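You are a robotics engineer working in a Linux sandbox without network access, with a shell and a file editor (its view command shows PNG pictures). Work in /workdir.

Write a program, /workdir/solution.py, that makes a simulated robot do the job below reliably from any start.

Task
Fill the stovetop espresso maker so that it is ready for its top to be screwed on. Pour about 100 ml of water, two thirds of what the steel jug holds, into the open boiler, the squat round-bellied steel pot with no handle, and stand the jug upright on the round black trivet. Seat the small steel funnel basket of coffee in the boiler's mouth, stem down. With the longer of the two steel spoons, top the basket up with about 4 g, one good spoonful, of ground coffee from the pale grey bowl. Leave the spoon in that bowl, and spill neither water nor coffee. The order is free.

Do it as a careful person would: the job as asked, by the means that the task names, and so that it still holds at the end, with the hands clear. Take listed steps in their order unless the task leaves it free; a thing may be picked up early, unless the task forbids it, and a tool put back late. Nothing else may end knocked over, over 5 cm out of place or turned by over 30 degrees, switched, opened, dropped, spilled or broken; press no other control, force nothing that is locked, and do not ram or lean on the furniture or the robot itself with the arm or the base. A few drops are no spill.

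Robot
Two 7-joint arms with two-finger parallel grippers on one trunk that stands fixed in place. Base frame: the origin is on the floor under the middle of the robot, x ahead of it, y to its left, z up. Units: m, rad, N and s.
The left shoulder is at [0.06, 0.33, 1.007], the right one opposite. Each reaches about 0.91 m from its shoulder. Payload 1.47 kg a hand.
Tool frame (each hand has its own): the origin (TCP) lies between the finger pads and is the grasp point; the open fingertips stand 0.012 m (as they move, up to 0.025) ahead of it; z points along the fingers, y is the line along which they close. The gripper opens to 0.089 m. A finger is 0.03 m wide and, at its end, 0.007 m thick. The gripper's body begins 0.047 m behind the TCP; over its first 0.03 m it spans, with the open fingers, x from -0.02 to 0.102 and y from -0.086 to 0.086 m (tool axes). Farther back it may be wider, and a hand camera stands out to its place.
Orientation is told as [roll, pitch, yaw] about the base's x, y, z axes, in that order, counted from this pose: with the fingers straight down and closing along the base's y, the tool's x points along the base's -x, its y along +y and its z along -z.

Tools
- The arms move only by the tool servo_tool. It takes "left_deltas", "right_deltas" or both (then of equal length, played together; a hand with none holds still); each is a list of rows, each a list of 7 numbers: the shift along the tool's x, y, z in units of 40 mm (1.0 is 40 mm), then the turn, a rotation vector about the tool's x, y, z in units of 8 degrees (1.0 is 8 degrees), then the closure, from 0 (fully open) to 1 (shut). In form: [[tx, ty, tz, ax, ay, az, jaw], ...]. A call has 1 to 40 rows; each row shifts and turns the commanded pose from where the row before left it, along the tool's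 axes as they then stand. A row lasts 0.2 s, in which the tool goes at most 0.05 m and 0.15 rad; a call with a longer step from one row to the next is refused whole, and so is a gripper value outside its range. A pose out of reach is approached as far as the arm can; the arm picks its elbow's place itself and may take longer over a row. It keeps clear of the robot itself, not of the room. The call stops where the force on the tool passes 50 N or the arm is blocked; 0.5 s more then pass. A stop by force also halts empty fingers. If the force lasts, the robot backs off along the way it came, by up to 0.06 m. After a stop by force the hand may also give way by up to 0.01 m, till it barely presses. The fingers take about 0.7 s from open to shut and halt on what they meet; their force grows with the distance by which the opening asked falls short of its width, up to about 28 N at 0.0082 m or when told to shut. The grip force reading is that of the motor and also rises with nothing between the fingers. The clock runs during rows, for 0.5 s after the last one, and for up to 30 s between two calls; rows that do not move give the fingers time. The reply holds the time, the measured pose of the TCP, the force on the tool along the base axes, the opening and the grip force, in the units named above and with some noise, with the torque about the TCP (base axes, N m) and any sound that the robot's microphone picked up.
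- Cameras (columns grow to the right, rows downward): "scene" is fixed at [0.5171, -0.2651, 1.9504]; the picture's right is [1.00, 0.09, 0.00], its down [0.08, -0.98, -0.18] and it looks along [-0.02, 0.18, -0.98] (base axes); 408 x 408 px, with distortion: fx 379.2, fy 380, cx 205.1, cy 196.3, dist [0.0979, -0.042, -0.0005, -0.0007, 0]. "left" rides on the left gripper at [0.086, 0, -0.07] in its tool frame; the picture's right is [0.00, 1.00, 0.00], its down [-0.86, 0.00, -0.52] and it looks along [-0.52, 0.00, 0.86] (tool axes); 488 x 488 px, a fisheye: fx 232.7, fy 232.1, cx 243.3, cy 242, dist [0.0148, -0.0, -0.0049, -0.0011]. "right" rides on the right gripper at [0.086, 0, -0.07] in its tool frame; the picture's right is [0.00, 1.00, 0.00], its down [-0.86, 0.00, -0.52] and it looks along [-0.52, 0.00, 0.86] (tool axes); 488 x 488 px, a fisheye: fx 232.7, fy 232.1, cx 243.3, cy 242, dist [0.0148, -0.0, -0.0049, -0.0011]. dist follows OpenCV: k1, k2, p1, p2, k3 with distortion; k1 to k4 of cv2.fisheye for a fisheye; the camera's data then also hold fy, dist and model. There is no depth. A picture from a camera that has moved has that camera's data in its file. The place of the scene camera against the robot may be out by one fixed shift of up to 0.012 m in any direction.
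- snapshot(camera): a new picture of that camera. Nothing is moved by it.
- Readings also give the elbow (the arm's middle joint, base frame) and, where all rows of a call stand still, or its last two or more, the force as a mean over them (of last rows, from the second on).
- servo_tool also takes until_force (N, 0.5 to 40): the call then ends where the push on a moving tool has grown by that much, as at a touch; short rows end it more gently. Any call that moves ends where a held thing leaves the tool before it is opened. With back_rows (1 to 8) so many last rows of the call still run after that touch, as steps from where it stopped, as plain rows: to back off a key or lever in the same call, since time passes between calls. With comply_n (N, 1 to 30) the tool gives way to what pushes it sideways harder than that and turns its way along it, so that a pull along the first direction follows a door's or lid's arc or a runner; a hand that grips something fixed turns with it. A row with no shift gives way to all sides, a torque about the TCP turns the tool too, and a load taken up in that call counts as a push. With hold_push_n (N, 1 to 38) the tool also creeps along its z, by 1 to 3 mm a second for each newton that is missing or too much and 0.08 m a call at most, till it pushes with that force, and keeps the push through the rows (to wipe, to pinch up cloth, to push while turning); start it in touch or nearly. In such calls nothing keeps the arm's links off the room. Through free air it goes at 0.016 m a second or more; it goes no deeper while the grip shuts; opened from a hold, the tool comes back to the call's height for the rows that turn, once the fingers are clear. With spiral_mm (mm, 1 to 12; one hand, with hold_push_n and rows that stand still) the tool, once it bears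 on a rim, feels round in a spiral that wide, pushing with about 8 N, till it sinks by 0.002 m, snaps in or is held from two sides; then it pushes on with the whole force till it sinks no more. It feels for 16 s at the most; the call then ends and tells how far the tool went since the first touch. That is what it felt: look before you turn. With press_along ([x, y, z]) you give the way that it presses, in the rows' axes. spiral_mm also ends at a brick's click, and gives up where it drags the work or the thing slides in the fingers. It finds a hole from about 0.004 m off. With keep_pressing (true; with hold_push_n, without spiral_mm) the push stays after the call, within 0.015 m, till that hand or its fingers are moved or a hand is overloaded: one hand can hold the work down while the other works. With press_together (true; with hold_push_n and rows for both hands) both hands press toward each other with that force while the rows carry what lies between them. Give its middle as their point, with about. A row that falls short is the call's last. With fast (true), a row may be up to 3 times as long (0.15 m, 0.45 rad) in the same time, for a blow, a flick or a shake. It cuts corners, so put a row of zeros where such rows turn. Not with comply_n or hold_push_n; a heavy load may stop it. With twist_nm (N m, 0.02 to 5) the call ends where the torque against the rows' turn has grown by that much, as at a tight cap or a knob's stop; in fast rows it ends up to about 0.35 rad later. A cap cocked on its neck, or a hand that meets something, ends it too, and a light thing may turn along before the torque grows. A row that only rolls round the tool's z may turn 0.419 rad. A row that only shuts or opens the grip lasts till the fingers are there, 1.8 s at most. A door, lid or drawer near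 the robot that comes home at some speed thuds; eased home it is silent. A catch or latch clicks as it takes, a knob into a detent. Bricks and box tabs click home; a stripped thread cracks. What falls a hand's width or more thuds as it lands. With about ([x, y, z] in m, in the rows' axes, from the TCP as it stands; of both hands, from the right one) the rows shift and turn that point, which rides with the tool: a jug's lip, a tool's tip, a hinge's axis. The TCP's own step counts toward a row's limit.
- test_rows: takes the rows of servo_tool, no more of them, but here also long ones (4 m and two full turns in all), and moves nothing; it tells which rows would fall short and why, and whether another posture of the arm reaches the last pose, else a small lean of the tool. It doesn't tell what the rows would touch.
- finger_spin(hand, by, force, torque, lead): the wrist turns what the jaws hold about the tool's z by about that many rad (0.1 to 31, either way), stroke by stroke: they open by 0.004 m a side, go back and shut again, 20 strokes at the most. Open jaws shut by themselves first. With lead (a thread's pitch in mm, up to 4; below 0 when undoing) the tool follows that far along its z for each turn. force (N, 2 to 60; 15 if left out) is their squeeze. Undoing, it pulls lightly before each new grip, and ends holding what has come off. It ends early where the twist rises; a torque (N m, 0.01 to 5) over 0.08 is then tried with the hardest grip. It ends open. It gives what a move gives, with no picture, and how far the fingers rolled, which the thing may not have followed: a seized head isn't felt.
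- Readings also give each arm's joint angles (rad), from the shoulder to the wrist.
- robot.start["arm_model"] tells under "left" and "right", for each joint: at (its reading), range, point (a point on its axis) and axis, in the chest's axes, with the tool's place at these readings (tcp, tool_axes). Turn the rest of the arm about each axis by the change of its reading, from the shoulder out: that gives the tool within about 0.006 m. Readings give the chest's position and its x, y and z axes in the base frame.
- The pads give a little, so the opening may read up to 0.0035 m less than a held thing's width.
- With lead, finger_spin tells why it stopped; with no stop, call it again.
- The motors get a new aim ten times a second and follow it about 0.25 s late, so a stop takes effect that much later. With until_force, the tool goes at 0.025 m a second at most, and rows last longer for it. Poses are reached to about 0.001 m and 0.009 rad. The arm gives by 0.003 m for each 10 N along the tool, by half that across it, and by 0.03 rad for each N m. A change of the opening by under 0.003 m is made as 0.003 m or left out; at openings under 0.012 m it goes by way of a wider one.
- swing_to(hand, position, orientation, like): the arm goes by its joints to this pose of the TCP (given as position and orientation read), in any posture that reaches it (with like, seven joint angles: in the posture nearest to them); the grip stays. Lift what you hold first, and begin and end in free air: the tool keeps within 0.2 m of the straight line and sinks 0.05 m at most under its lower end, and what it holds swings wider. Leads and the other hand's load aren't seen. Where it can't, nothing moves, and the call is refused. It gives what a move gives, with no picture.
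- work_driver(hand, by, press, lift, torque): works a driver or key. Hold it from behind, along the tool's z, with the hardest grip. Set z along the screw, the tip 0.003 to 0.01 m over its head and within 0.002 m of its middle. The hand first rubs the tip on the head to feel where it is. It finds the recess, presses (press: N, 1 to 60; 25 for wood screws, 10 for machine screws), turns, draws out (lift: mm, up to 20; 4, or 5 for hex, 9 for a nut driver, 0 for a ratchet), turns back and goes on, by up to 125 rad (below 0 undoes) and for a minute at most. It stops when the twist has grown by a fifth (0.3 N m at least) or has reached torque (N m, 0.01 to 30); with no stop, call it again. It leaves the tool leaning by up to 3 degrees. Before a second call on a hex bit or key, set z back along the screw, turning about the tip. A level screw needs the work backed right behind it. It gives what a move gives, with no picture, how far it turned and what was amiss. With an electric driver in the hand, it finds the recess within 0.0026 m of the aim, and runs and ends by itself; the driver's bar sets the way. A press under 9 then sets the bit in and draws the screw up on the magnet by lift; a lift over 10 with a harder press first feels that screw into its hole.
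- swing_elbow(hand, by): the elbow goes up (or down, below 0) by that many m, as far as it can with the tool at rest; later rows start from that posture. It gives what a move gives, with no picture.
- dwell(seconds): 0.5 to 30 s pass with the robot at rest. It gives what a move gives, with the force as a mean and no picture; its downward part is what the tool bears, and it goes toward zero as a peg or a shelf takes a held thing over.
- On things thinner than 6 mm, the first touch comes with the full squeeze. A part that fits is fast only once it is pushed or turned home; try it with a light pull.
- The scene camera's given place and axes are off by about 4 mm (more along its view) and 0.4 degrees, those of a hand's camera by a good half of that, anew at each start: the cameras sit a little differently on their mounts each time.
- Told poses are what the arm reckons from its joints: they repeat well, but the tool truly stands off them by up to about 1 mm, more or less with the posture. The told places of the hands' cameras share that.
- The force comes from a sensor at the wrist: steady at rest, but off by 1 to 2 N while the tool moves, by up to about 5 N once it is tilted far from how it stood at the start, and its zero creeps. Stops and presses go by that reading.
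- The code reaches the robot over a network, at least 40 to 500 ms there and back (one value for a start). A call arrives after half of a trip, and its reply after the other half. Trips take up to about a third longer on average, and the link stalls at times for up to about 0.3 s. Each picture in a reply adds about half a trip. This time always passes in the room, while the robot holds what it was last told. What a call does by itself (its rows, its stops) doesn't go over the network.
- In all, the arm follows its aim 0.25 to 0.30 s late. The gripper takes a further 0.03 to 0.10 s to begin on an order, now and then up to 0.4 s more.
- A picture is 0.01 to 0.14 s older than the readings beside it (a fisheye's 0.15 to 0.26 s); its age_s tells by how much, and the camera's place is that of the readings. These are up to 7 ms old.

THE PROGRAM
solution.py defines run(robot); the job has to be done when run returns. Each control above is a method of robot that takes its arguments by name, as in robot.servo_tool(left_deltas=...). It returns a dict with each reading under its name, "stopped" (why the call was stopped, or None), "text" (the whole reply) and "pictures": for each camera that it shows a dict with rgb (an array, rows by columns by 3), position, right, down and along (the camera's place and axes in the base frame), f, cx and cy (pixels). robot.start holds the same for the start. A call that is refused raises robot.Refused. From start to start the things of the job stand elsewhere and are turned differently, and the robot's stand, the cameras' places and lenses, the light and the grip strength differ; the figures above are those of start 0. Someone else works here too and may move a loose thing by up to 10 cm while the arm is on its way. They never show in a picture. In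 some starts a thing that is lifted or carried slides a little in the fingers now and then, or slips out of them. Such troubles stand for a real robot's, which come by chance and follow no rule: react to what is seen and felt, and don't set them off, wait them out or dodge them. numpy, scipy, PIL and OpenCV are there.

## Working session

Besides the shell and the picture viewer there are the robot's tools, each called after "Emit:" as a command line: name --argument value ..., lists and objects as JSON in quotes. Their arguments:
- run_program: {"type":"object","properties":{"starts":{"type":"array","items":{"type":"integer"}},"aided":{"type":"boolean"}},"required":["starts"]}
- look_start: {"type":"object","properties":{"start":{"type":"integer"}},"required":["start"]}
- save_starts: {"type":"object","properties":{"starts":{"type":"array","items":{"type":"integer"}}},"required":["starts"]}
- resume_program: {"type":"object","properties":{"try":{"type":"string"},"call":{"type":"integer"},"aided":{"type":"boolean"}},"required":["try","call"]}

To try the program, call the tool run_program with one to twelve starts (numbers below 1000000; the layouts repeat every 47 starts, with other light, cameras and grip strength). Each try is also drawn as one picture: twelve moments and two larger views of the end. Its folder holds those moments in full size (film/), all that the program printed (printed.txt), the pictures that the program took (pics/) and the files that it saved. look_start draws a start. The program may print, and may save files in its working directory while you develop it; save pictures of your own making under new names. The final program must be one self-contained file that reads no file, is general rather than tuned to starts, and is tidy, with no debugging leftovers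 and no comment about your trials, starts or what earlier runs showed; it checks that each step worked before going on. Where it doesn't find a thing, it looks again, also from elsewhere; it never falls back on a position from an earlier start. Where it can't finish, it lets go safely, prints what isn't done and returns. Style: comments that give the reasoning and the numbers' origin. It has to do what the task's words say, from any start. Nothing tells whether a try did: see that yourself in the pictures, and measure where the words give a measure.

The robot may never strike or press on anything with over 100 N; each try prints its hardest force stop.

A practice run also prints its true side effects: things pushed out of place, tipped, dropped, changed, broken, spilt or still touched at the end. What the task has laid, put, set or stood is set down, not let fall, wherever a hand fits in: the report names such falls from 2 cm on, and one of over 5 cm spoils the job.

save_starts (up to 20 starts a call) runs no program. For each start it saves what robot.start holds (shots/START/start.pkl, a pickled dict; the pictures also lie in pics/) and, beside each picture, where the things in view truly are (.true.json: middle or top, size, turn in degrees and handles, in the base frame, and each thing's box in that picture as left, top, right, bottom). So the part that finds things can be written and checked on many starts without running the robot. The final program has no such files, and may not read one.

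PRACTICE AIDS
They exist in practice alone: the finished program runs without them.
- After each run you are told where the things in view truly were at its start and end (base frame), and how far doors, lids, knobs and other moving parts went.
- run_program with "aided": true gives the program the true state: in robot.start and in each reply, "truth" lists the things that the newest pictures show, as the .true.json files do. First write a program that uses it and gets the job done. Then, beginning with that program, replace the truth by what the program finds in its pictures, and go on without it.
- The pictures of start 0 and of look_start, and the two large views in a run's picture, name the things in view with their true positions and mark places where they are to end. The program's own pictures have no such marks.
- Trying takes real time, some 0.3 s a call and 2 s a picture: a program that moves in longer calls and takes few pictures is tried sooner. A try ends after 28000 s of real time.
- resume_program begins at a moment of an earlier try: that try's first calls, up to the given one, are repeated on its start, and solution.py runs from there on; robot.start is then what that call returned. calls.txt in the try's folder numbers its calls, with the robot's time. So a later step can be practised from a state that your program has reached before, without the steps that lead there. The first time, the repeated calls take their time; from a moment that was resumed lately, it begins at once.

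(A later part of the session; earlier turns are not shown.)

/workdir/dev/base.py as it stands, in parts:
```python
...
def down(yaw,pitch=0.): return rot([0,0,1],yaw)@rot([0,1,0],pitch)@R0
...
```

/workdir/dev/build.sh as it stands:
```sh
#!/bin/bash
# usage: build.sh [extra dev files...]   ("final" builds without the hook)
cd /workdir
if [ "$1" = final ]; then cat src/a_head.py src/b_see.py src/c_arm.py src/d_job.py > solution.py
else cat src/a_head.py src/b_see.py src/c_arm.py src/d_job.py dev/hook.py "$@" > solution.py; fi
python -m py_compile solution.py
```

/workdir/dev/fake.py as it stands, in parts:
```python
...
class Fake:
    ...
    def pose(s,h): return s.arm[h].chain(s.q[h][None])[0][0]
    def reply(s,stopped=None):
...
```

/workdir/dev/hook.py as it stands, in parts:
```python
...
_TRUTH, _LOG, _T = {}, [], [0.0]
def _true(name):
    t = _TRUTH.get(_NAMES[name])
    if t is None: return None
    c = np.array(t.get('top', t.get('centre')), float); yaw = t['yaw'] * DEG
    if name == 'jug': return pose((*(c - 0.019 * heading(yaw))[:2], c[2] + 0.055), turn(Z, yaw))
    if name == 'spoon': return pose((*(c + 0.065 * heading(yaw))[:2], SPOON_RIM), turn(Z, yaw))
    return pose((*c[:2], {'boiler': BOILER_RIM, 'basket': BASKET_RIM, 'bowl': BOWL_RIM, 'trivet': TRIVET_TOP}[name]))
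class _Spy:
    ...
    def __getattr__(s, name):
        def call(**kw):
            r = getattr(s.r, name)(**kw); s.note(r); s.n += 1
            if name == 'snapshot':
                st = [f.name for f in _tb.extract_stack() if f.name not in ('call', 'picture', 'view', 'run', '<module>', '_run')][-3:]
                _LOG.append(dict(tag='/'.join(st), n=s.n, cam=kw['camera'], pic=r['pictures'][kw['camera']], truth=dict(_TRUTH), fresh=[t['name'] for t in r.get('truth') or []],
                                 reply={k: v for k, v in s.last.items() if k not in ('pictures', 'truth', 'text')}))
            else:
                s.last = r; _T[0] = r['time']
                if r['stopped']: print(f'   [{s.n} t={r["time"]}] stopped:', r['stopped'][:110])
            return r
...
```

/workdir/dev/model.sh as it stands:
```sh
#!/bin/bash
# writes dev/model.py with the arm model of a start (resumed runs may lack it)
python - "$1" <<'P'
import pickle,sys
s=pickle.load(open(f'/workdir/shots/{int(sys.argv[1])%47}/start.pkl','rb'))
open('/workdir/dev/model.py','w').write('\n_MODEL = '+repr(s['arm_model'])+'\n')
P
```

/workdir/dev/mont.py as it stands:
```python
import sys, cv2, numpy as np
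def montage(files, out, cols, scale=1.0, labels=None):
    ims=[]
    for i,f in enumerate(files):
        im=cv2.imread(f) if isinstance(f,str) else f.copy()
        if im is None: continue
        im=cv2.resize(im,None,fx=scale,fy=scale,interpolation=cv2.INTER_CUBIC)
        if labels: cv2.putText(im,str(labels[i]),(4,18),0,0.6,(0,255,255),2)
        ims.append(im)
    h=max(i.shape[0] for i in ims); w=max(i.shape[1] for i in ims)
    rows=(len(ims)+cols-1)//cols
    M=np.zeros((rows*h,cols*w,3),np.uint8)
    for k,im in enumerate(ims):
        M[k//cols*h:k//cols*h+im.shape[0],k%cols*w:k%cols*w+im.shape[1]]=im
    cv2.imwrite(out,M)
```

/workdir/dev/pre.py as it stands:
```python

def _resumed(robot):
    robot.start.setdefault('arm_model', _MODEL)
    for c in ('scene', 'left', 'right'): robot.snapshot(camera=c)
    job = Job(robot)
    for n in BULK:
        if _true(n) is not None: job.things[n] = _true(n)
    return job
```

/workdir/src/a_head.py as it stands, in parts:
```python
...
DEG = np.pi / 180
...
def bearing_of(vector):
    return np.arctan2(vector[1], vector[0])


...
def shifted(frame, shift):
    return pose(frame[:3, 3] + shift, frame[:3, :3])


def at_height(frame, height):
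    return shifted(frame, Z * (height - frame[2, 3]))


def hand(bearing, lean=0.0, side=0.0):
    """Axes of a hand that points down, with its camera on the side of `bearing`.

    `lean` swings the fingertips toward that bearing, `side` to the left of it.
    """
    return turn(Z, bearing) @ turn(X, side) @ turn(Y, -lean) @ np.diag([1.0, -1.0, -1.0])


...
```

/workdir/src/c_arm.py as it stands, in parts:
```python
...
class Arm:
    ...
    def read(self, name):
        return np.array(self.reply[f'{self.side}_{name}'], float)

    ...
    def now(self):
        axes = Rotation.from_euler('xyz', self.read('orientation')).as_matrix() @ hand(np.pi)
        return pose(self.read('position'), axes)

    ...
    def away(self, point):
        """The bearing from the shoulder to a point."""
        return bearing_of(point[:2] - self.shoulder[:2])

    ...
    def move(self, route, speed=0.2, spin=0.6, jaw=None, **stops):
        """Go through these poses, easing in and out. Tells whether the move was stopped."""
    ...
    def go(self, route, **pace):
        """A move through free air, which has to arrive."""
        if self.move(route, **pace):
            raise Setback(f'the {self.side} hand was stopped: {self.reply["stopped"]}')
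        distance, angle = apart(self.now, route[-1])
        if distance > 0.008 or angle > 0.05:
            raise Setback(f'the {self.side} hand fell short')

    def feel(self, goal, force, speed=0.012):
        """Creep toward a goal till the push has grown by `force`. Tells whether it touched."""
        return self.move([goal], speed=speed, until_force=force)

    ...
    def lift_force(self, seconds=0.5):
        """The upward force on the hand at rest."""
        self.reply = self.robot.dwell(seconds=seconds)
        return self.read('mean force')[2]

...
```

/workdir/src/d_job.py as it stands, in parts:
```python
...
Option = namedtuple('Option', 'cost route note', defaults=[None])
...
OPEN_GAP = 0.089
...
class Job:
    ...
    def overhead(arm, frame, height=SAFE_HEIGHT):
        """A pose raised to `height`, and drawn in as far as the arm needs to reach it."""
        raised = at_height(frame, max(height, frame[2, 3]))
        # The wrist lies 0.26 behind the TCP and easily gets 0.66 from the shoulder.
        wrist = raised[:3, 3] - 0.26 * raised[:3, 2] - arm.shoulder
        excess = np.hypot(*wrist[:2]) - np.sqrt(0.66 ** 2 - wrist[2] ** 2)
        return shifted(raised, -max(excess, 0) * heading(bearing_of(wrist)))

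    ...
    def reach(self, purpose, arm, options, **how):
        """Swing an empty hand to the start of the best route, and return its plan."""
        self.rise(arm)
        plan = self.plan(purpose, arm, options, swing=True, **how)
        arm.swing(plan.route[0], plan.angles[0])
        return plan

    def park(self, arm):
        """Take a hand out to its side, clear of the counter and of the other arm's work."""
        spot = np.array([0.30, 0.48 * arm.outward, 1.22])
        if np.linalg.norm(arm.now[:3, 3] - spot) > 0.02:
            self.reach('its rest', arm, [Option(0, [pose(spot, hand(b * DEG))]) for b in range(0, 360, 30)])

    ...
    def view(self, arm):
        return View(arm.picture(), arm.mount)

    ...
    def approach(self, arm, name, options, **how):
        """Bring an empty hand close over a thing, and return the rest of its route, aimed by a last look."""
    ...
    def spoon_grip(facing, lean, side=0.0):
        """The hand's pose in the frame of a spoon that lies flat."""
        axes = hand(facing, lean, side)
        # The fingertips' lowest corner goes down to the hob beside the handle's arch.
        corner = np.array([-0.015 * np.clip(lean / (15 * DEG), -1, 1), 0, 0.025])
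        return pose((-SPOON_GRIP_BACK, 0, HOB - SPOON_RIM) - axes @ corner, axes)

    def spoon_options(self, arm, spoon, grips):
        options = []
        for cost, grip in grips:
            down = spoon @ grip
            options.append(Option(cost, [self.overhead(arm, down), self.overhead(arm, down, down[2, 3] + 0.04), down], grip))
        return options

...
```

Emit:
resume_program --try "018_start12" --call 1 --aided true

```text
start 12: the program ran to its end; ended at 22 s after 15 calls; force stops 0; side effects: none; picture: runs/021_start12/film.png
truly, at the start (base frame, m): steel milk jug middle [0.389, -0.053, 0.965], turned 142.0 degrees; espresso maker boiler middle [0.548, 0.167, 0.945], turned -90.0 degrees; trivet top [0.592, -0.283, 0.928], turned -160.0 degrees; coffee funnel basket middle [0.423, 0.407, 0.941], turned 104.0 degrees; moka pot top [0.549, 0.167, 0.915], turned -90.0 degrees; spoon middle [0.644, -0.022, 0.921], turned -62.0 degrees; cereal bowl middle [0.731, 0.166, 0.942], turned 75.0 degrees; trivet middle [0.592, -0.283, 0.919], turned -160.0 degrees
truly, at the end (base frame, m): steel milk jug middle [0.392, -0.057, 0.965], turned 146.0 degrees; espresso maker boiler middle [0.548, 0.167, 0.945], turned -90.0 degrees; trivet top [0.592, -0.283, 0.928], turned -160.0 degrees; coffee funnel basket middle [0.423, 0.407, 0.941], turned 104.0 degrees; moka pot top [0.549, 0.167, 0.915], turned -90.0 degrees; spoon middle [0.644, -0.022, 0.921], turned -62.0 degrees; cereal bowl middle [0.731, 0.166, 0.942], turned 75.0 degrees; trivet middle [0.592, -0.283, 0.919], turned -160.0 degrees
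[3 t=0] plan the jug: cost 0.06 note  q [ 0.66 -0.13  0.    1.71 -0.    1.56 -1.82] -> [ 0.66 -0.12  0.    2.15 -0.    1.11 -1.82] (0.0s real)
   [8 t=11.1] stopped: stopped in row 22 (right hand): the force on the tool changed by as much as was asked; the commanded pose now 
jug weight 3.6
[13 t=18] lift_jug  (16.4s real)
 17.5 [0.4032, -0.0651, 0.989] 0.0784 -3.6 None [([0.388, -0.053, 0.976], 142.0, 0)]
   [14 t=19.2] stopped: stopped in row 7 (right hand): the held thing left the tool; the commanded pose is now the measured one
 19.2 [0.403, -0.065, 1.075] 0.0296 -0.1 stopped in row 7 (right hand): the held thing left the tool; the commanded pose is now the measured one [([0.392, -0.057, 0.965], 146.0, 0)]
 21.8 [0.4031, -0.0649, 1.0751] 0.0 -0.1 None [([0.392, -0.057, 0.965], 146.0, 0)]
```

```bash
cd /workdir && cat > dev/r6.py <<'E'

def _show(r, tag='', h='left', n='jug'):
    print(tag, r['time'], r[h+'_position'], r[h+'_finger_gap'], r[h+'_contact_force'][2], r['stopped'], [(t['centre'], t['yaw'], t['tilt']) for t in r.get('truth') or [] if n in t['name']])
def _run(robot):
    job = _resumed(robot)
    arm = job.left; job.park(job.right)
    J = job.things['jug']; opts = []
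    for s in (1, -1):
        for lean in (75, 68):
            axes = hand(bearing_of(J[:, 0]) + s * np.pi / 2, lean * DEG)
            P = pose(np.r_[J[:2, 3] - 0.003 * J[:2, 0], 0.978], axes); B = shifted(P, -0.07 * axes[:, 2])
            opts.append(Option(0, [at_height(B, 1.14), B, P]))
    plan = job.reach('side', arm, opts, touching=['jug']); _, B, P = plan.route
    arm.go([B]); arm.feel(P, 2, 0.025); arm.grip(1); P = arm.now
    for d in ((0, 0, 0.02), (0, 0, 0.11), (0.0, 0.08, 0.12), (0, -0.05, 0.12), (0, 0, 0.11), (0, 0, 0.002)):
        arm.move([shifted(P, d)], speed=0.1); _show(arm.reply)
        if arm.reply['stopped']: return
    arm.grip(0); arm.go([B], speed=0.05); _show(arm.reply)
    def options(basket):
        return [Option(0, [job.overhead(arm, g), shifted(g, 0.055 * Z), g]) for g in [pose(basket[:3, 3] + 0.0135 * Z, hand(b)) for b in arm.away(basket[:3, 3]) + np.arange(-90, 91, 30) * DEG]]
    above, grip = job.approach(arm, 'basket', options, gap=OPEN_GAP)
    arm.go([above, grip], speed=0.06)
    for jaw in (0.16, 0.2, 0.24, 0.28, 1): arm.grip(jaw)
    for d in ((0, 0, 0.02), (0, 0, 0.09), (0.0, -0.08, 0.1), (0, -0.15, 0.1), (0, 0, 0.09), (0, 0, 0.002)):
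        arm.move([shifted(grip, d)], speed=0.1); _show(arm.reply, n='basket')
        if arm.reply['stopped']: arm.lift_force(2); _show(arm.reply, n='basket'); return
E
dev/build.sh dev/model.py dev/pre.py dev/r6.py
```

```text
(no output)
```

Emit:
resume_program --try "018_start12" --call 1 --aided true

```text
start 12: the program ran to its end; ended at 53 s after 32 calls; force stops 0; side effects: moka basket is still touched; picture: runs/022_start12/film.png
truly, at the start (base frame, m): steel milk jug middle [0.389, -0.053, 0.965], turned 142.0 degrees; espresso maker boiler middle [0.548, 0.167, 0.945], turned -90.0 degrees; trivet top [0.592, -0.283, 0.928], turned -160.0 degrees; coffee funnel basket middle [0.423, 0.407, 0.941], turned 104.0 degrees; moka pot top [0.549, 0.167, 0.915], turned -90.0 degrees; spoon middle [0.644, -0.022, 0.921], turned -62.0 degrees; cereal bowl middle [0.731, 0.166, 0.942], turned 75.0 degrees; trivet middle [0.592, -0.283, 0.919], turned -160.0 degrees
truly, at the end (base frame, m): steel milk jug middle [0.39, -0.057, 0.965], turned 145.0 degrees; espresso maker boiler middle [0.548, 0.167, 0.945], turned -90.0 degrees; trivet top [0.592, -0.283, 0.928], turned -160.0 degrees; coffee funnel basket middle [0.422, 0.407, 0.943], turned 112.0 degrees; moka pot top [0.549, 0.167, 0.915], turned -90.0 degrees; spoon middle [0.644, -0.022, 0.921], turned -62.0 degrees; cereal bowl middle [0.731, 0.166, 0.942], turned 75.0 degrees; espresso cup middle [0.645, 0.73, 0.938], turned 150.0 degrees
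truly, parts that move: cloth cupboard drawer slides from 0 (shut) to 475 (open) mm: 0 at the start, 0 to 0 on the way, 0 at the end
[3 t=0] plan its rest: cost 0.06 note  q [ 0.14 -0.57 -0.39  1.76 -0.22  1.92 -2.36] -> [ 0.14 -0.57 -0.39  1.76 -0.22  1.92 -2.36] (0.0s real)
[4 t=4] plan side: cost 0.11 note  q [ 0.21  0.28  0.07  1.55  1.07  1.8  -1.96] -> [ 0.32  0.36  0.12  1.87  1.1   1.49 -2.25] (0.0s real)
   [7 t=11.9] stopped: stopped in row 17 (left hand): the force on the tool changed by as much as was asked; the commanded pose now l
 15.3 [0.4095, -0.0636, 1.0001] 0.0828 -4.0 None [([0.39, -0.056, 0.984], 145.0, 0)]
 17.3 [0.4091, -0.0645, 1.0913] 0.0828 -3.9 None [([0.389, -0.057, 1.075], 144.0, 0)]
 19.3 [0.4089, 0.016, 1.1007] 0.0828 -4.1 None [([0.389, 0.023, 1.085], 145.0, 0)]
 21.7 [0.4101, -0.1144, 1.1014] 0.0828 -3.6 None [([0.39, -0.107, 1.085], 145.0, 0)]
 23.4 [0.4094, -0.0637, 1.0909] 0.0828 -3.7 None [([0.389, -0.056, 1.075], 145.0, 0)]
 25.6 [0.4094, -0.064, 0.9828] 0.0828 -3.8 None [([0.389, -0.056, 0.967], 145.0, 0)]
 29.0 [0.4465, -0.0151, 1.0038] 0.0888 -0.1 None [([0.39, -0.057, 0.965], 145.0, 0)]
[17 t=31] plan the basket: cost 0.09 note  q [-0.21 -0.34 -0.    1.91  0.    1.57 -1.05] -> [-0.21 -0.34 -0.    2.33  0.    1.15 -1.05] (0.0s real)
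 42.8 [0.4225, 0.407, 1.0047] 0.0672 -0.4 None [([0.422, 0.407, 0.96], 105.0, 0)]
 44.6 [0.4239, 0.4074, 1.0767] 0.0672 -0.9 None [([0.423, 0.407, 1.032], 104.0, 1)]
 46.7 [0.4227, 0.3272, 1.0855] 0.0672 -0.7 None [([0.422, 0.327, 1.041], 108.0, 1)]
 48.5 [0.4223, 0.2562, 1.0856] 0.0672 -0.6 None [([0.422, 0.256, 1.041], 108.0, 1)]
 51.1 [0.4225, 0.4082, 1.0755] 0.0664 -0.5 None [([0.422, 0.408, 1.03], 112.0, 0)]
 53.1 [0.4228, 0.4071, 0.9877] 0.0664 -0.3 None [([0.422, 0.407, 0.943], 112.0, 0)]
```

```bash
cd /workdir && python - <<'E'
import sys; sys.path.insert(0,'/workdir/dev')
from mont import montage
import cv2
f=['runs/013_start6/pics/%s_left.png'%n for n in (156,161,167,170)]+['runs/013_start1/pics/167_left.png']
im=cv2.imread('runs/013_start6/film.png')[600:,640:]
montage([cv2.imread(x) for x in f]+[cv2.resize(im[:,100:540],(488,444))],'/tmp/m.png',3,1.0,[x[5:] for x in f]+['end 6'])
E
```

```text
(no output)
```

View /tmp/m.png

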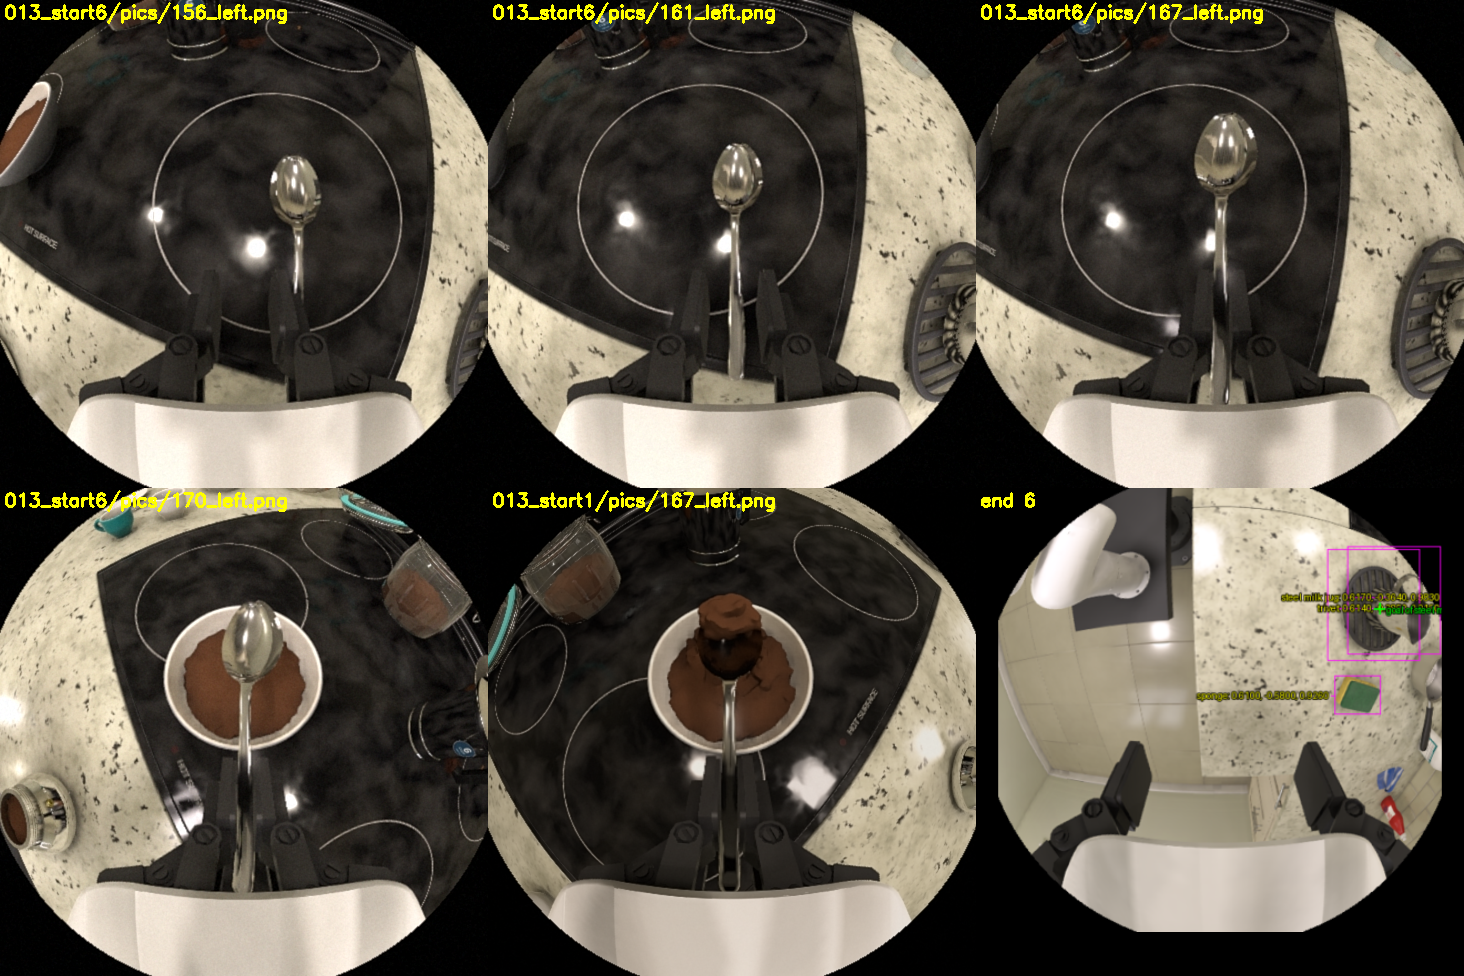

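```bash
cd /workdir && tail -3 runs/013_start6/calls.txt; cat > dev/r7.py <<'E'

def _run(robot):
    job = _resumed(robot)
    print(robot.start['left_finger_gap'], _TRUTH['spoon'])
E
dev/model.sh 6; dev/build.sh dev/model.py dev/pre.py dev/r7.py
```

```text
139 225.4 s snapshot
140 227.9 s servo_tool
141 234.1 s servo_tool
```

Emit:
resume_program --try "013_start6" --call 141 --aided true

```text
start 6: the program ran to its end; ended at 235 s after 3 calls; force stops 0; side effects: coffee spoon is still touched; picture: runs/023_start6/film.png
truly, at the start (base frame, m): steel milk jug middle [0.335, -0.065, 0.965], turned 179.0 degrees; espresso maker boiler middle [0.376, 0.193, 0.944], turned 136.0 degrees; trivet top [0.614, -0.385, 0.928], turned -77.0 degrees; coffee funnel basket middle [0.345, 0.362, 0.941], turned 173.0 degrees; moka pot top [0.376, 0.193, 0.914], turned 136.0 degrees; spoon middle [0.624, -0.06, 0.921], turned 19.0 degrees; cereal bowl middle [0.664, 0.22, 0.942], turned -153.0 degrees
truly, at the end (base frame, m): steel milk jug middle [0.617, -0.364, 0.983], turned 83.0 degrees; espresso maker boiler middle [0.376, 0.193, 0.944], turned 136.0 degrees; trivet top [0.614, -0.385, 0.928], turned -77.0 degrees; coffee funnel basket middle [0.376, 0.193, 0.948], turned 170.0 degrees; moka pot top [0.376, 0.193, 0.914], turned 136.0 degrees; spoon middle [0.643, 0.163, 1.01], turned 54.0 degrees; cereal bowl middle [0.664, 0.22, 0.942], turned -153.0 degrees; espresso maker lid middle [0.86, 0.072, 1.029], turned to -0.0 degrees (shut 0.0, open 108.0); espresso maker top middle [0.86, 0.071, 0.972], turned -90.0 degrees; swing-top coffee jar middle [0.959, 0.247, 0.977], turned -71.0 degrees; swing-top jar clasp middle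 [0.981, 0.181, 1.005], turned to 33.0 degrees (shut 0.0, open 75.0); swing-top jar lid middle [0.923, 0.354, 1.019], turned to 192.0 degrees (shut 0.0, open 192.0); sponge middle [0.61, -0.58, 0.926]; trivet middle [0.614, -0.385, 0.919], turned -77.0 degrees
truly, parts that move: espresso maker lid turns from 0 (shut) to 108 (open) degrees: -0 at the start, -0 to -0 on the way, -0 at the end; cloth cupboard drawer slides from 0 (shut) to 475 (open) mm: 0 at the start, 0 to 0 on the way, 0 at the end; swing-top jar lid turns from 0 (shut) to 192 (open) degrees: 192 at the start, 192 to 192 on the way, 192 at the end; swing-top jar clasp turns from 0 (shut) to 75 (open) degrees: 33 at the start, 33 to 33 on the way, 33 at the end
0.0027 {'name': 'spoon', 'centre': [0.643, 0.163, 1.01], 'size': [0.189, 0.039, 0.018], 'yaw': 54.0, 'tilt': 86, 'foot_top_z': [0.972, 1.048], 'handles': [[0.628, 0.142, 1.005]]}
```

```bash
cd /workdir && cat > dev/r7.py <<'E'

def _run(robot):
    job = _resumed(robot); arm = job.left; arm.jaw = 1; P = shifted(arm.now, 0.02 * Z); last = None
    for i in range(24):
        arm.move([shifted(P, (0, -0.06 * (i % 2), 0))], speed=0.08); r = arm.reply; t = _TRUTH['spoon']
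        rel = (np.array(t['centre']) - arm.now[:3, 3]) * 1000
        if last is None or np.abs(rel - last).max() > 1.8 or i == 23: print(i, r['time'], r['left_finger_gap'], rel.round(0), t['yaw'], t['tilt'], r['stopped']); last = rel
        if r['stopped']: break
E
dev/build.sh dev/model.py dev/pre.py dev/r7.py
```

```text
(no output)
```

Emit:
resume_program --try "013_start6" --call 139 --aided true

```text
start 6: the program ran to its end; ended at 273 s after 27 calls; force stops 0; side effects: coffee spoon is still touched; picture: runs/024_start6/film.png
truly, at the start (base frame, m): steel milk jug middle [0.335, -0.065, 0.965], turned 179.0 degrees; espresso maker boiler middle [0.376, 0.193, 0.944], turned 136.0 degrees; trivet top [0.614, -0.385, 0.928], turned -77.0 degrees; coffee funnel basket middle [0.345, 0.362, 0.941], turned 173.0 degrees; moka pot top [0.376, 0.193, 0.914], turned 136.0 degrees; spoon middle [0.624, -0.06, 0.921], turned 19.0 degrees; cereal bowl middle [0.664, 0.22, 0.942], turned -153.0 degrees
truly, at the end (base frame, m): steel milk jug middle [0.617, -0.364, 0.983], turned 83.0 degrees; espresso maker boiler middle [0.376, 0.193, 0.944], turned 136.0 degrees; trivet top [0.614, -0.385, 0.928], turned -77.0 degrees; coffee funnel basket middle [0.376, 0.193, 0.948], turned 170.0 degrees; moka pot top [0.376, 0.193, 0.914], turned 136.0 degrees; spoon middle [0.639, 0.1, 1.034], turned 60.0 degrees; cereal bowl middle [0.664, 0.22, 0.942], turned -153.0 degrees; espresso maker lid middle [0.86, 0.072, 1.029], turned to -0.0 degrees (shut 0.0, open 108.0); espresso maker top middle [0.86, 0.071, 0.972], turned -90.0 degrees; swing-top jar clasp middle [0.981, 0.181, 1.005], turned to 33.0 degrees (shut 0.0, open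 75.0); swing-top coffee jar middle [0.959, 0.247, 0.977], turned -71.0 degrees; swing-top jar lid middle [0.923, 0.354, 1.019], turned to 192.0 degrees (shut 0.0, open 192.0); sponge middle [0.61, -0.58, 0.926]; trivet middle [0.614, -0.385, 0.919], turned -77.0 degrees
truly, parts that move: espresso maker lid turns from 0 (shut) to 108 (open) degrees: -0 at the start, -0 to -0 on the way, -0 at the end; cloth cupboard drawer slides from 0 (shut) to 475 (open) mm: 0 at the start, 0 to 0 on the way, 0 at the end; swing-top jar lid turns from 0 (shut) to 192 (open) degrees: 192 at the start, 192 to 192 on the way, 192 at the end; swing-top jar clasp turns from 0 (shut) to 75 (open) degrees: 33 at the start, 33 to 33 on the way, 33 at the end
0 228.0 0.0095 [ 16.  31. -21.] 61.0 19 None
23 273.1 0.0091 [ 17.  30. -22.] 60.0 24 None
```

```bash
cd /workdir && cat > dev/r8.py <<'E'

def _st(arm):
    t = _TRUTH['spoon']
    return f"gap {arm.gap:.4f} rel {((np.array(t['centre']) - arm.now[:3, 3]) @ arm.now[:3, :3] * 1000).round(0)} yaw {t['yaw']} tilt {t['tilt']} ft {t['foot_top_z']}"
def _run(robot):
    global SPOON_GRIP_BACK
    job = _resumed(robot); arm = job.left; job.park(job.right)
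    for back, lean, off in ((0.095, 30, 0.0), (0.095, 30, 0.003), (0.08, 30, 0.003), (0.065, 30, 0.003), (0.065, 0, 0.003), (0.05, 30, 0.003), (0.065, 30, -0.003)):
        SPOON_GRIP_BACK = back; job.things['spoon'] = _true('spoon')
        grip = shifted(job.spoon_grip(0, lean * DEG), off * Y); down = job.things['spoon'] @ grip
        if arm.now[2, 3] > 1.1: job.reach('spoon', arm, job.spoon_options(arm, job.things['spoon'], [(0, grip)]), touching=['spoon'], gap=0.027)
        arm.go([shifted(down, 0.02 * Z)], jaw=0.7); arm.go([shifted(down, 0.006 * Z)]); arm.feel(shifted(down, -0.006 * Z), 3); arm.go([shifted(arm.now, 0.0007 * Z)]); P = arm.now
        arm.grip(1); a = _st(arm); arm.go([shifted(P, 0.02 * Z)]); job.view(arm)
        print(back, lean, off, 'touch', round(P[2, 3] - down[2, 3], 4), '|', a, '|', _st(arm))
        if off < 0: break
        arm.go([shifted(P, 0.001 * Z)], speed=0.05); arm.grip(0.7); arm.go([shifted(P, 0.02 * Z)])
    P = shifted(P, 0.1 * Z); last = None
    for i in range(16):
        arm.move([shifted(P, (-0.06 * (i % 2), 0.06 * (i % 2), 0))], speed=0.08); r = arm.reply; t = _TRUTH['spoon']
        rel = (np.array(t['centre']) - arm.now[:3, 3]) * 1000
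        if last is None or np.abs(rel - last).max() > 1.8 or i == 15: print(i, r['time'], _st(arm), r['stopped']); last = rel
        if r['stopped']: break
E
dev/model.sh 3; dev/build.sh dev/model.py dev/pre.py dev/r8.py
```

```text
(no output)
```

Emit:
resume_program --try "018_start3" --call 1 --aided true

```text
start 3: the program ran to its end; ended at 5 s after 4 calls; force stops 0; side effects: none; picture: runs/025_start3/film.png
truly, at the start (base frame, m): steel milk jug middle [0.418, -0.132, 0.965], turned -117.0 degrees; espresso maker boiler middle [0.528, 0.084, 0.944], turned -103.0 degrees; trivet top [0.655, -0.284, 0.928], turned 134.0 degrees; coffee funnel basket middle [0.543, 0.387, 0.941], turned -19.0 degrees; moka pot top [0.528, 0.084, 0.914], turned -103.0 degrees; spoon middle [0.697, 0.024, 0.921], turned -111.0 degrees; cereal bowl middle [0.758, 0.262, 0.942], turned -30.0 degrees
truly, at the end (base frame, m): steel milk jug middle [0.418, -0.132, 0.965], turned -117.0 degrees; espresso maker boiler middle [0.528, 0.084, 0.944], turned -103.0 degrees; trivet top [0.655, -0.284, 0.928], turned 134.0 degrees; coffee funnel basket middle [0.543, 0.387, 0.941], turned -19.0 degrees; moka pot top [0.528, 0.084, 0.914], turned -103.0 degrees; spoon middle [0.697, 0.024, 0.921], turned -111.0 degrees; cereal bowl middle [0.758, 0.262, 0.942], turned -30.0 degrees; oven mode dial middle [0.375, 0.37, 0.802], turned to 0.0 degrees (shut 0.0, open 270.0)
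truly, parts that move: oven mode dial turns from 0 (shut) to 270 (open) degrees: 0 at the start, 0 to 0 on the way, 0 at the end
[3 t=0] plan its rest: cost 0.06 note  q [ 0.14 -0.58 -0.39  1.76 -0.22  1.92 -2.36] -> [ 0.14 -0.58 -0.39  1.76 -0.22  1.92 -2.36] (0.0s real)
Traceback (most recent call last):
  File "solution.py", line 817, in run
    try: _run(spy)
         ~~~~^^^^^
  File "solution.py", line 841, in _run
    if arm.now[2, 3] > 1.1: job.reach('spoon', arm, job.spoon_options(arm, job.things['spoon'], [(0, grip)]), touching=['spoon'], gap=0.027)
                            ~~~~~~~~~^^^^^^^^^^^^^^^^^^^^^^^^^^^^^^^^^^^^^^^^^^^^^^^^^^^^^^^^^^^^^^^^^^^^^^^^^^^^^^^^^^^^^^^^^^^^^^^^^^^^^^^
  File "solution.py", line 463, in reach
    plan = self.plan(purpose, arm, options, swing=True, **how)
  File "solution.py", line 806, in g
    t = _tm.time(); r = f(self, *a, **k); extra = ''
                        ~^^^^^^^^^^^^^^^
  File "solution.py", line 444, in plan
    raise Setback(f'the {arm.side} arm has no way to {purpose}')
<run_path>.Setback: the left arm has no way to spoon
```

```bash
cd /workdir && sed -i 's/arm = job.left; job.park(job.right)/arm = job.right; job.park(job.left)/' dev/r8.py; sed -i 's/(0.065, 0, 0.003)/(0.065, 12, 0.003)/' dev/r8.py; dev/model.sh 7; dev/build.sh dev/model.py dev/pre.py dev/r8.py
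```

```text
(no output)
```

Emit:
resume_program --try "018_start7" --call 1 --aided true

```text
start 7: the program ran to its end; ended at 25 s after 20 calls; force stops 0; side effects: none; picture: runs/026_start7/film.png
truly, at the start (base frame, m): steel milk jug middle [0.395, -0.306, 0.965], turned -111.0 degrees; espresso maker boiler middle [0.533, -0.02, 0.944], turned -135.0 degrees; trivet top [0.667, -0.335, 0.928], turned -83.0 degrees; coffee funnel basket middle [0.523, 0.337, 0.941], turned -179.0 degrees; moka pot top [0.533, -0.02, 0.914], turned -135.0 degrees; spoon middle [0.681, -0.058, 0.921], turned 77.0 degrees; cereal bowl middle [0.752, 0.175, 0.942], turned -147.0 degrees
truly, at the end (base frame, m): steel milk jug middle [0.395, -0.306, 0.965], turned -111.0 degrees; espresso maker boiler middle [0.533, -0.02, 0.944], turned -135.0 degrees; trivet top [0.667, -0.335, 0.928], turned -83.0 degrees; coffee funnel basket middle [0.523, 0.337, 0.941], turned -179.0 degrees; moka pot top [0.533, -0.02, 0.914], turned -135.0 degrees; spoon middle [0.678, -0.06, 0.921], turned 77.0 degrees; cereal bowl middle [0.752, 0.175, 0.942], turned -147.0 degrees; trivet middle [0.667, -0.335, 0.919], turned -83.0 degrees; espresso maker top middle [0.91, 0.071, 0.972], turned -90.0 degrees; espresso maker lid middle [0.91, 0.072, 1.029], turned to -0.0 degrees (shut 0.0, open 108.0)
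truly, parts that move: espresso maker lid turns from 0 (shut) to 108 (open) degrees: -0 at the start, -0 to -0 on the way, -0 at the end
[3 t=0] plan spoon: cost 0.10 note  q [ 0.17  0.33  0.08  1.29  0.46  1.3  -1.18] -> [ 0.17  0.51  0.1   1.55  0.53  0.91 -1.39] (0.0s real)
   [7 t=10.2] stopped: stopped in row 6 (right hand): the force on the tool changed by as much as was asked; the commanded pose now l
0.095 30 0.0 touch 0.0004 | gap 0.0096 rel [15. -1. 33.] yaw 77.0 tilt 0 ft [0.912, 0.93] | gap 0.0096 rel [15. -0. 32.] yaw 77.0 tilt 0 ft [0.932, 0.95]
   [17 t=21.0] stopped: stopped in row 6 (right hand): the force on the tool changed by as much as was asked; the commanded pose now l
   [20 t=24.5] stopped: stopped in row 1 (right hand): the held thing left the tool; the commanded pose is now the measured one
Traceback (most recent call last):
  File "solution.py", line 817, in run
    try: _run(spy)
         ~~~~^^^^^
  File "solution.py", line 843, in _run
    arm.grip(1); a = _st(arm); arm.go([shifted(P, 0.02 * Z)]); job.view(arm)
                               ~~~~~~^^^^^^^^^^^^^^^^^^^^^^^^
  File "solution.py", line 291, in go
    raise Setback(f'the {self.side} hand was stopped: {self.reply["stopped"]}')
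<run_path>.Setback: the right hand was stopped: stopped in row 1 (right hand): the held thing left the tool; the commanded pose is now the measured one
```

```bash
cd /workdir && python - <<'E'
s=open('dev/r8.py').read()
s=s.replace("arm.go([shifted(P, 0.02 * Z)]); job.view(arm)","arm.move([shifted(P, 0.02 * Z)], speed=0.05); job.view(arm)")
s=s.replace("(0.095, 30, 0.0), (0.095, 30, 0.003)","(0.095, 30, 0.003), (0.095, 30, 0.0015)")
open('dev/r8.py','w').write(s)
E
sed -i "s/if r\['stopped'\]: print/if r['stopped'] and 'as much as was asked' not in r['stopped']: print/" dev/hook.py; dev/build.sh dev/model.py dev/pre.py dev/r8.py
```

```text
(no output)
```

Emit:
resume_program --try "018_start7" --call 1 --aided true

```text
start 7: the program ran to its end; ended at 124 s after 87 calls; force stops 0; side effects: coffee spoon is still touched; picture: runs/027_start7/film.png
truly, at the start (base frame, m): steel milk jug middle [0.395, -0.306, 0.965], turned -111.0 degrees; espresso maker boiler middle [0.533, -0.02, 0.944], turned -135.0 degrees; trivet top [0.667, -0.335, 0.928], turned -83.0 degrees; coffee funnel basket middle [0.523, 0.337, 0.941], turned -179.0 degrees; moka pot top [0.533, -0.02, 0.914], turned -135.0 degrees; spoon middle [0.681, -0.058, 0.921], turned 77.0 degrees; cereal bowl middle [0.752, 0.175, 0.942], turned -147.0 degrees
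truly, at the end (base frame, m): steel milk jug middle [0.395, -0.306, 0.965], turned -111.0 degrees; espresso maker boiler middle [0.533, -0.02, 0.944], turned -135.0 degrees; trivet top [0.667, -0.335, 0.928], turned -83.0 degrees; coffee funnel basket middle [0.523, 0.337, 0.941], turned -179.0 degrees; moka pot top [0.533, -0.02, 0.914], turned -135.0 degrees; spoon middle [0.611, 0.008, 1.021], turned 77.0 degrees; cereal bowl middle [0.752, 0.175, 0.942], turned -147.0 degrees; espresso maker lid middle [0.91, 0.072, 1.029], turned to -0.0 degrees (shut 0.0, open 108.0); espresso maker top middle [0.91, 0.071, 0.972], turned -90.0 degrees; trivet middle [0.667, -0.335, 0.919], turned -83.0 degrees
truly, parts that move: espresso maker lid turns from 0 (shut) to 108 (open) degrees: -0 at the start, -0 to -0 on the way, -0 at the end
[3 t=0] plan spoon: cost 0.10 note  q [ 0.17  0.33  0.08  1.29  0.46  1.3  -1.18] -> [ 0.17  0.5   0.1   1.56  0.54  0.9  -1.39] (0.0s real)
0.095 30 0.003 touch -0.0003 | gap 0.0096 rel [15.  0. 33.] yaw 77.0 tilt 1 ft [0.912, 0.931] | gap 0.0096 rel [15. -0. 32.] yaw 77.0 tilt 1 ft [0.93, 0.949]
   [20 t=25.2] stopped: stopped in row 5 (right hand): the held thing left the tool; the commanded pose is now the measured one
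0.095 30 0.0015 touch 0.0005 | gap 0.0096 rel [16.  0. 33.] yaw 77.0 tilt 1 ft [0.912, 0.93] | gap 0.0000 rel [ 5.  0. 50.] yaw 77.0 tilt 17 ft [0.906, 0.936]
0.08 30 0.003 touch 0.0005 | gap 0.0083 rel [ 1.  0. 25.] yaw 77.0 tilt 2 ft [0.911, 0.931] | gap 0.0083 rel [ 2. -0. 25.] yaw 77.0 tilt 2 ft [0.929, 0.95]
0.065 30 0.003 touch 0.0005 | gap 0.0070 rel [-11.   0.  18.] yaw 76.0 tilt 3 ft [0.911, 0.931] | gap 0.0070 rel [-11.   1.  18.] yaw 76.0 tilt 3 ft [0.93, 0.95]
0.065 12 0.003 touch 0.001 | gap 0.0070 rel [-10.   0.  17.] yaw 75.0 tilt 6 ft [0.91, 0.932] | gap 0.0070 rel [-10.   1.  18.] yaw 75.0 tilt 6 ft [0.929, 0.952]
0.05 30 0.003 touch -0.0004 | gap 0.0067 rel [-21.   0.  14.] yaw 75.0 tilt 1 ft [0.912, 0.93] | gap 0.0067 rel [-21.  -1.  14.] yaw 75.0 tilt 1 ft [0.927, 0.946]
0.065 30 -0.003 touch 0.0004 | gap 0.0070 rel [-11.  -1.  18.] yaw 76.0 tilt 12 ft [0.908, 0.934] | gap 0.0070 rel [-12.  -1.  18.] yaw 77.0 tilt 12 ft [0.926, 0.953]
0 88.2 gap 0.0070 rel [-11.  -1.  18.] yaw 78.0 tilt 14 ft [1.004, 1.037] None
15 123.5 gap 0.0070 rel [-12.  -1.  18.] yaw 77.0 tilt 15 ft [1.004, 1.038] None
```

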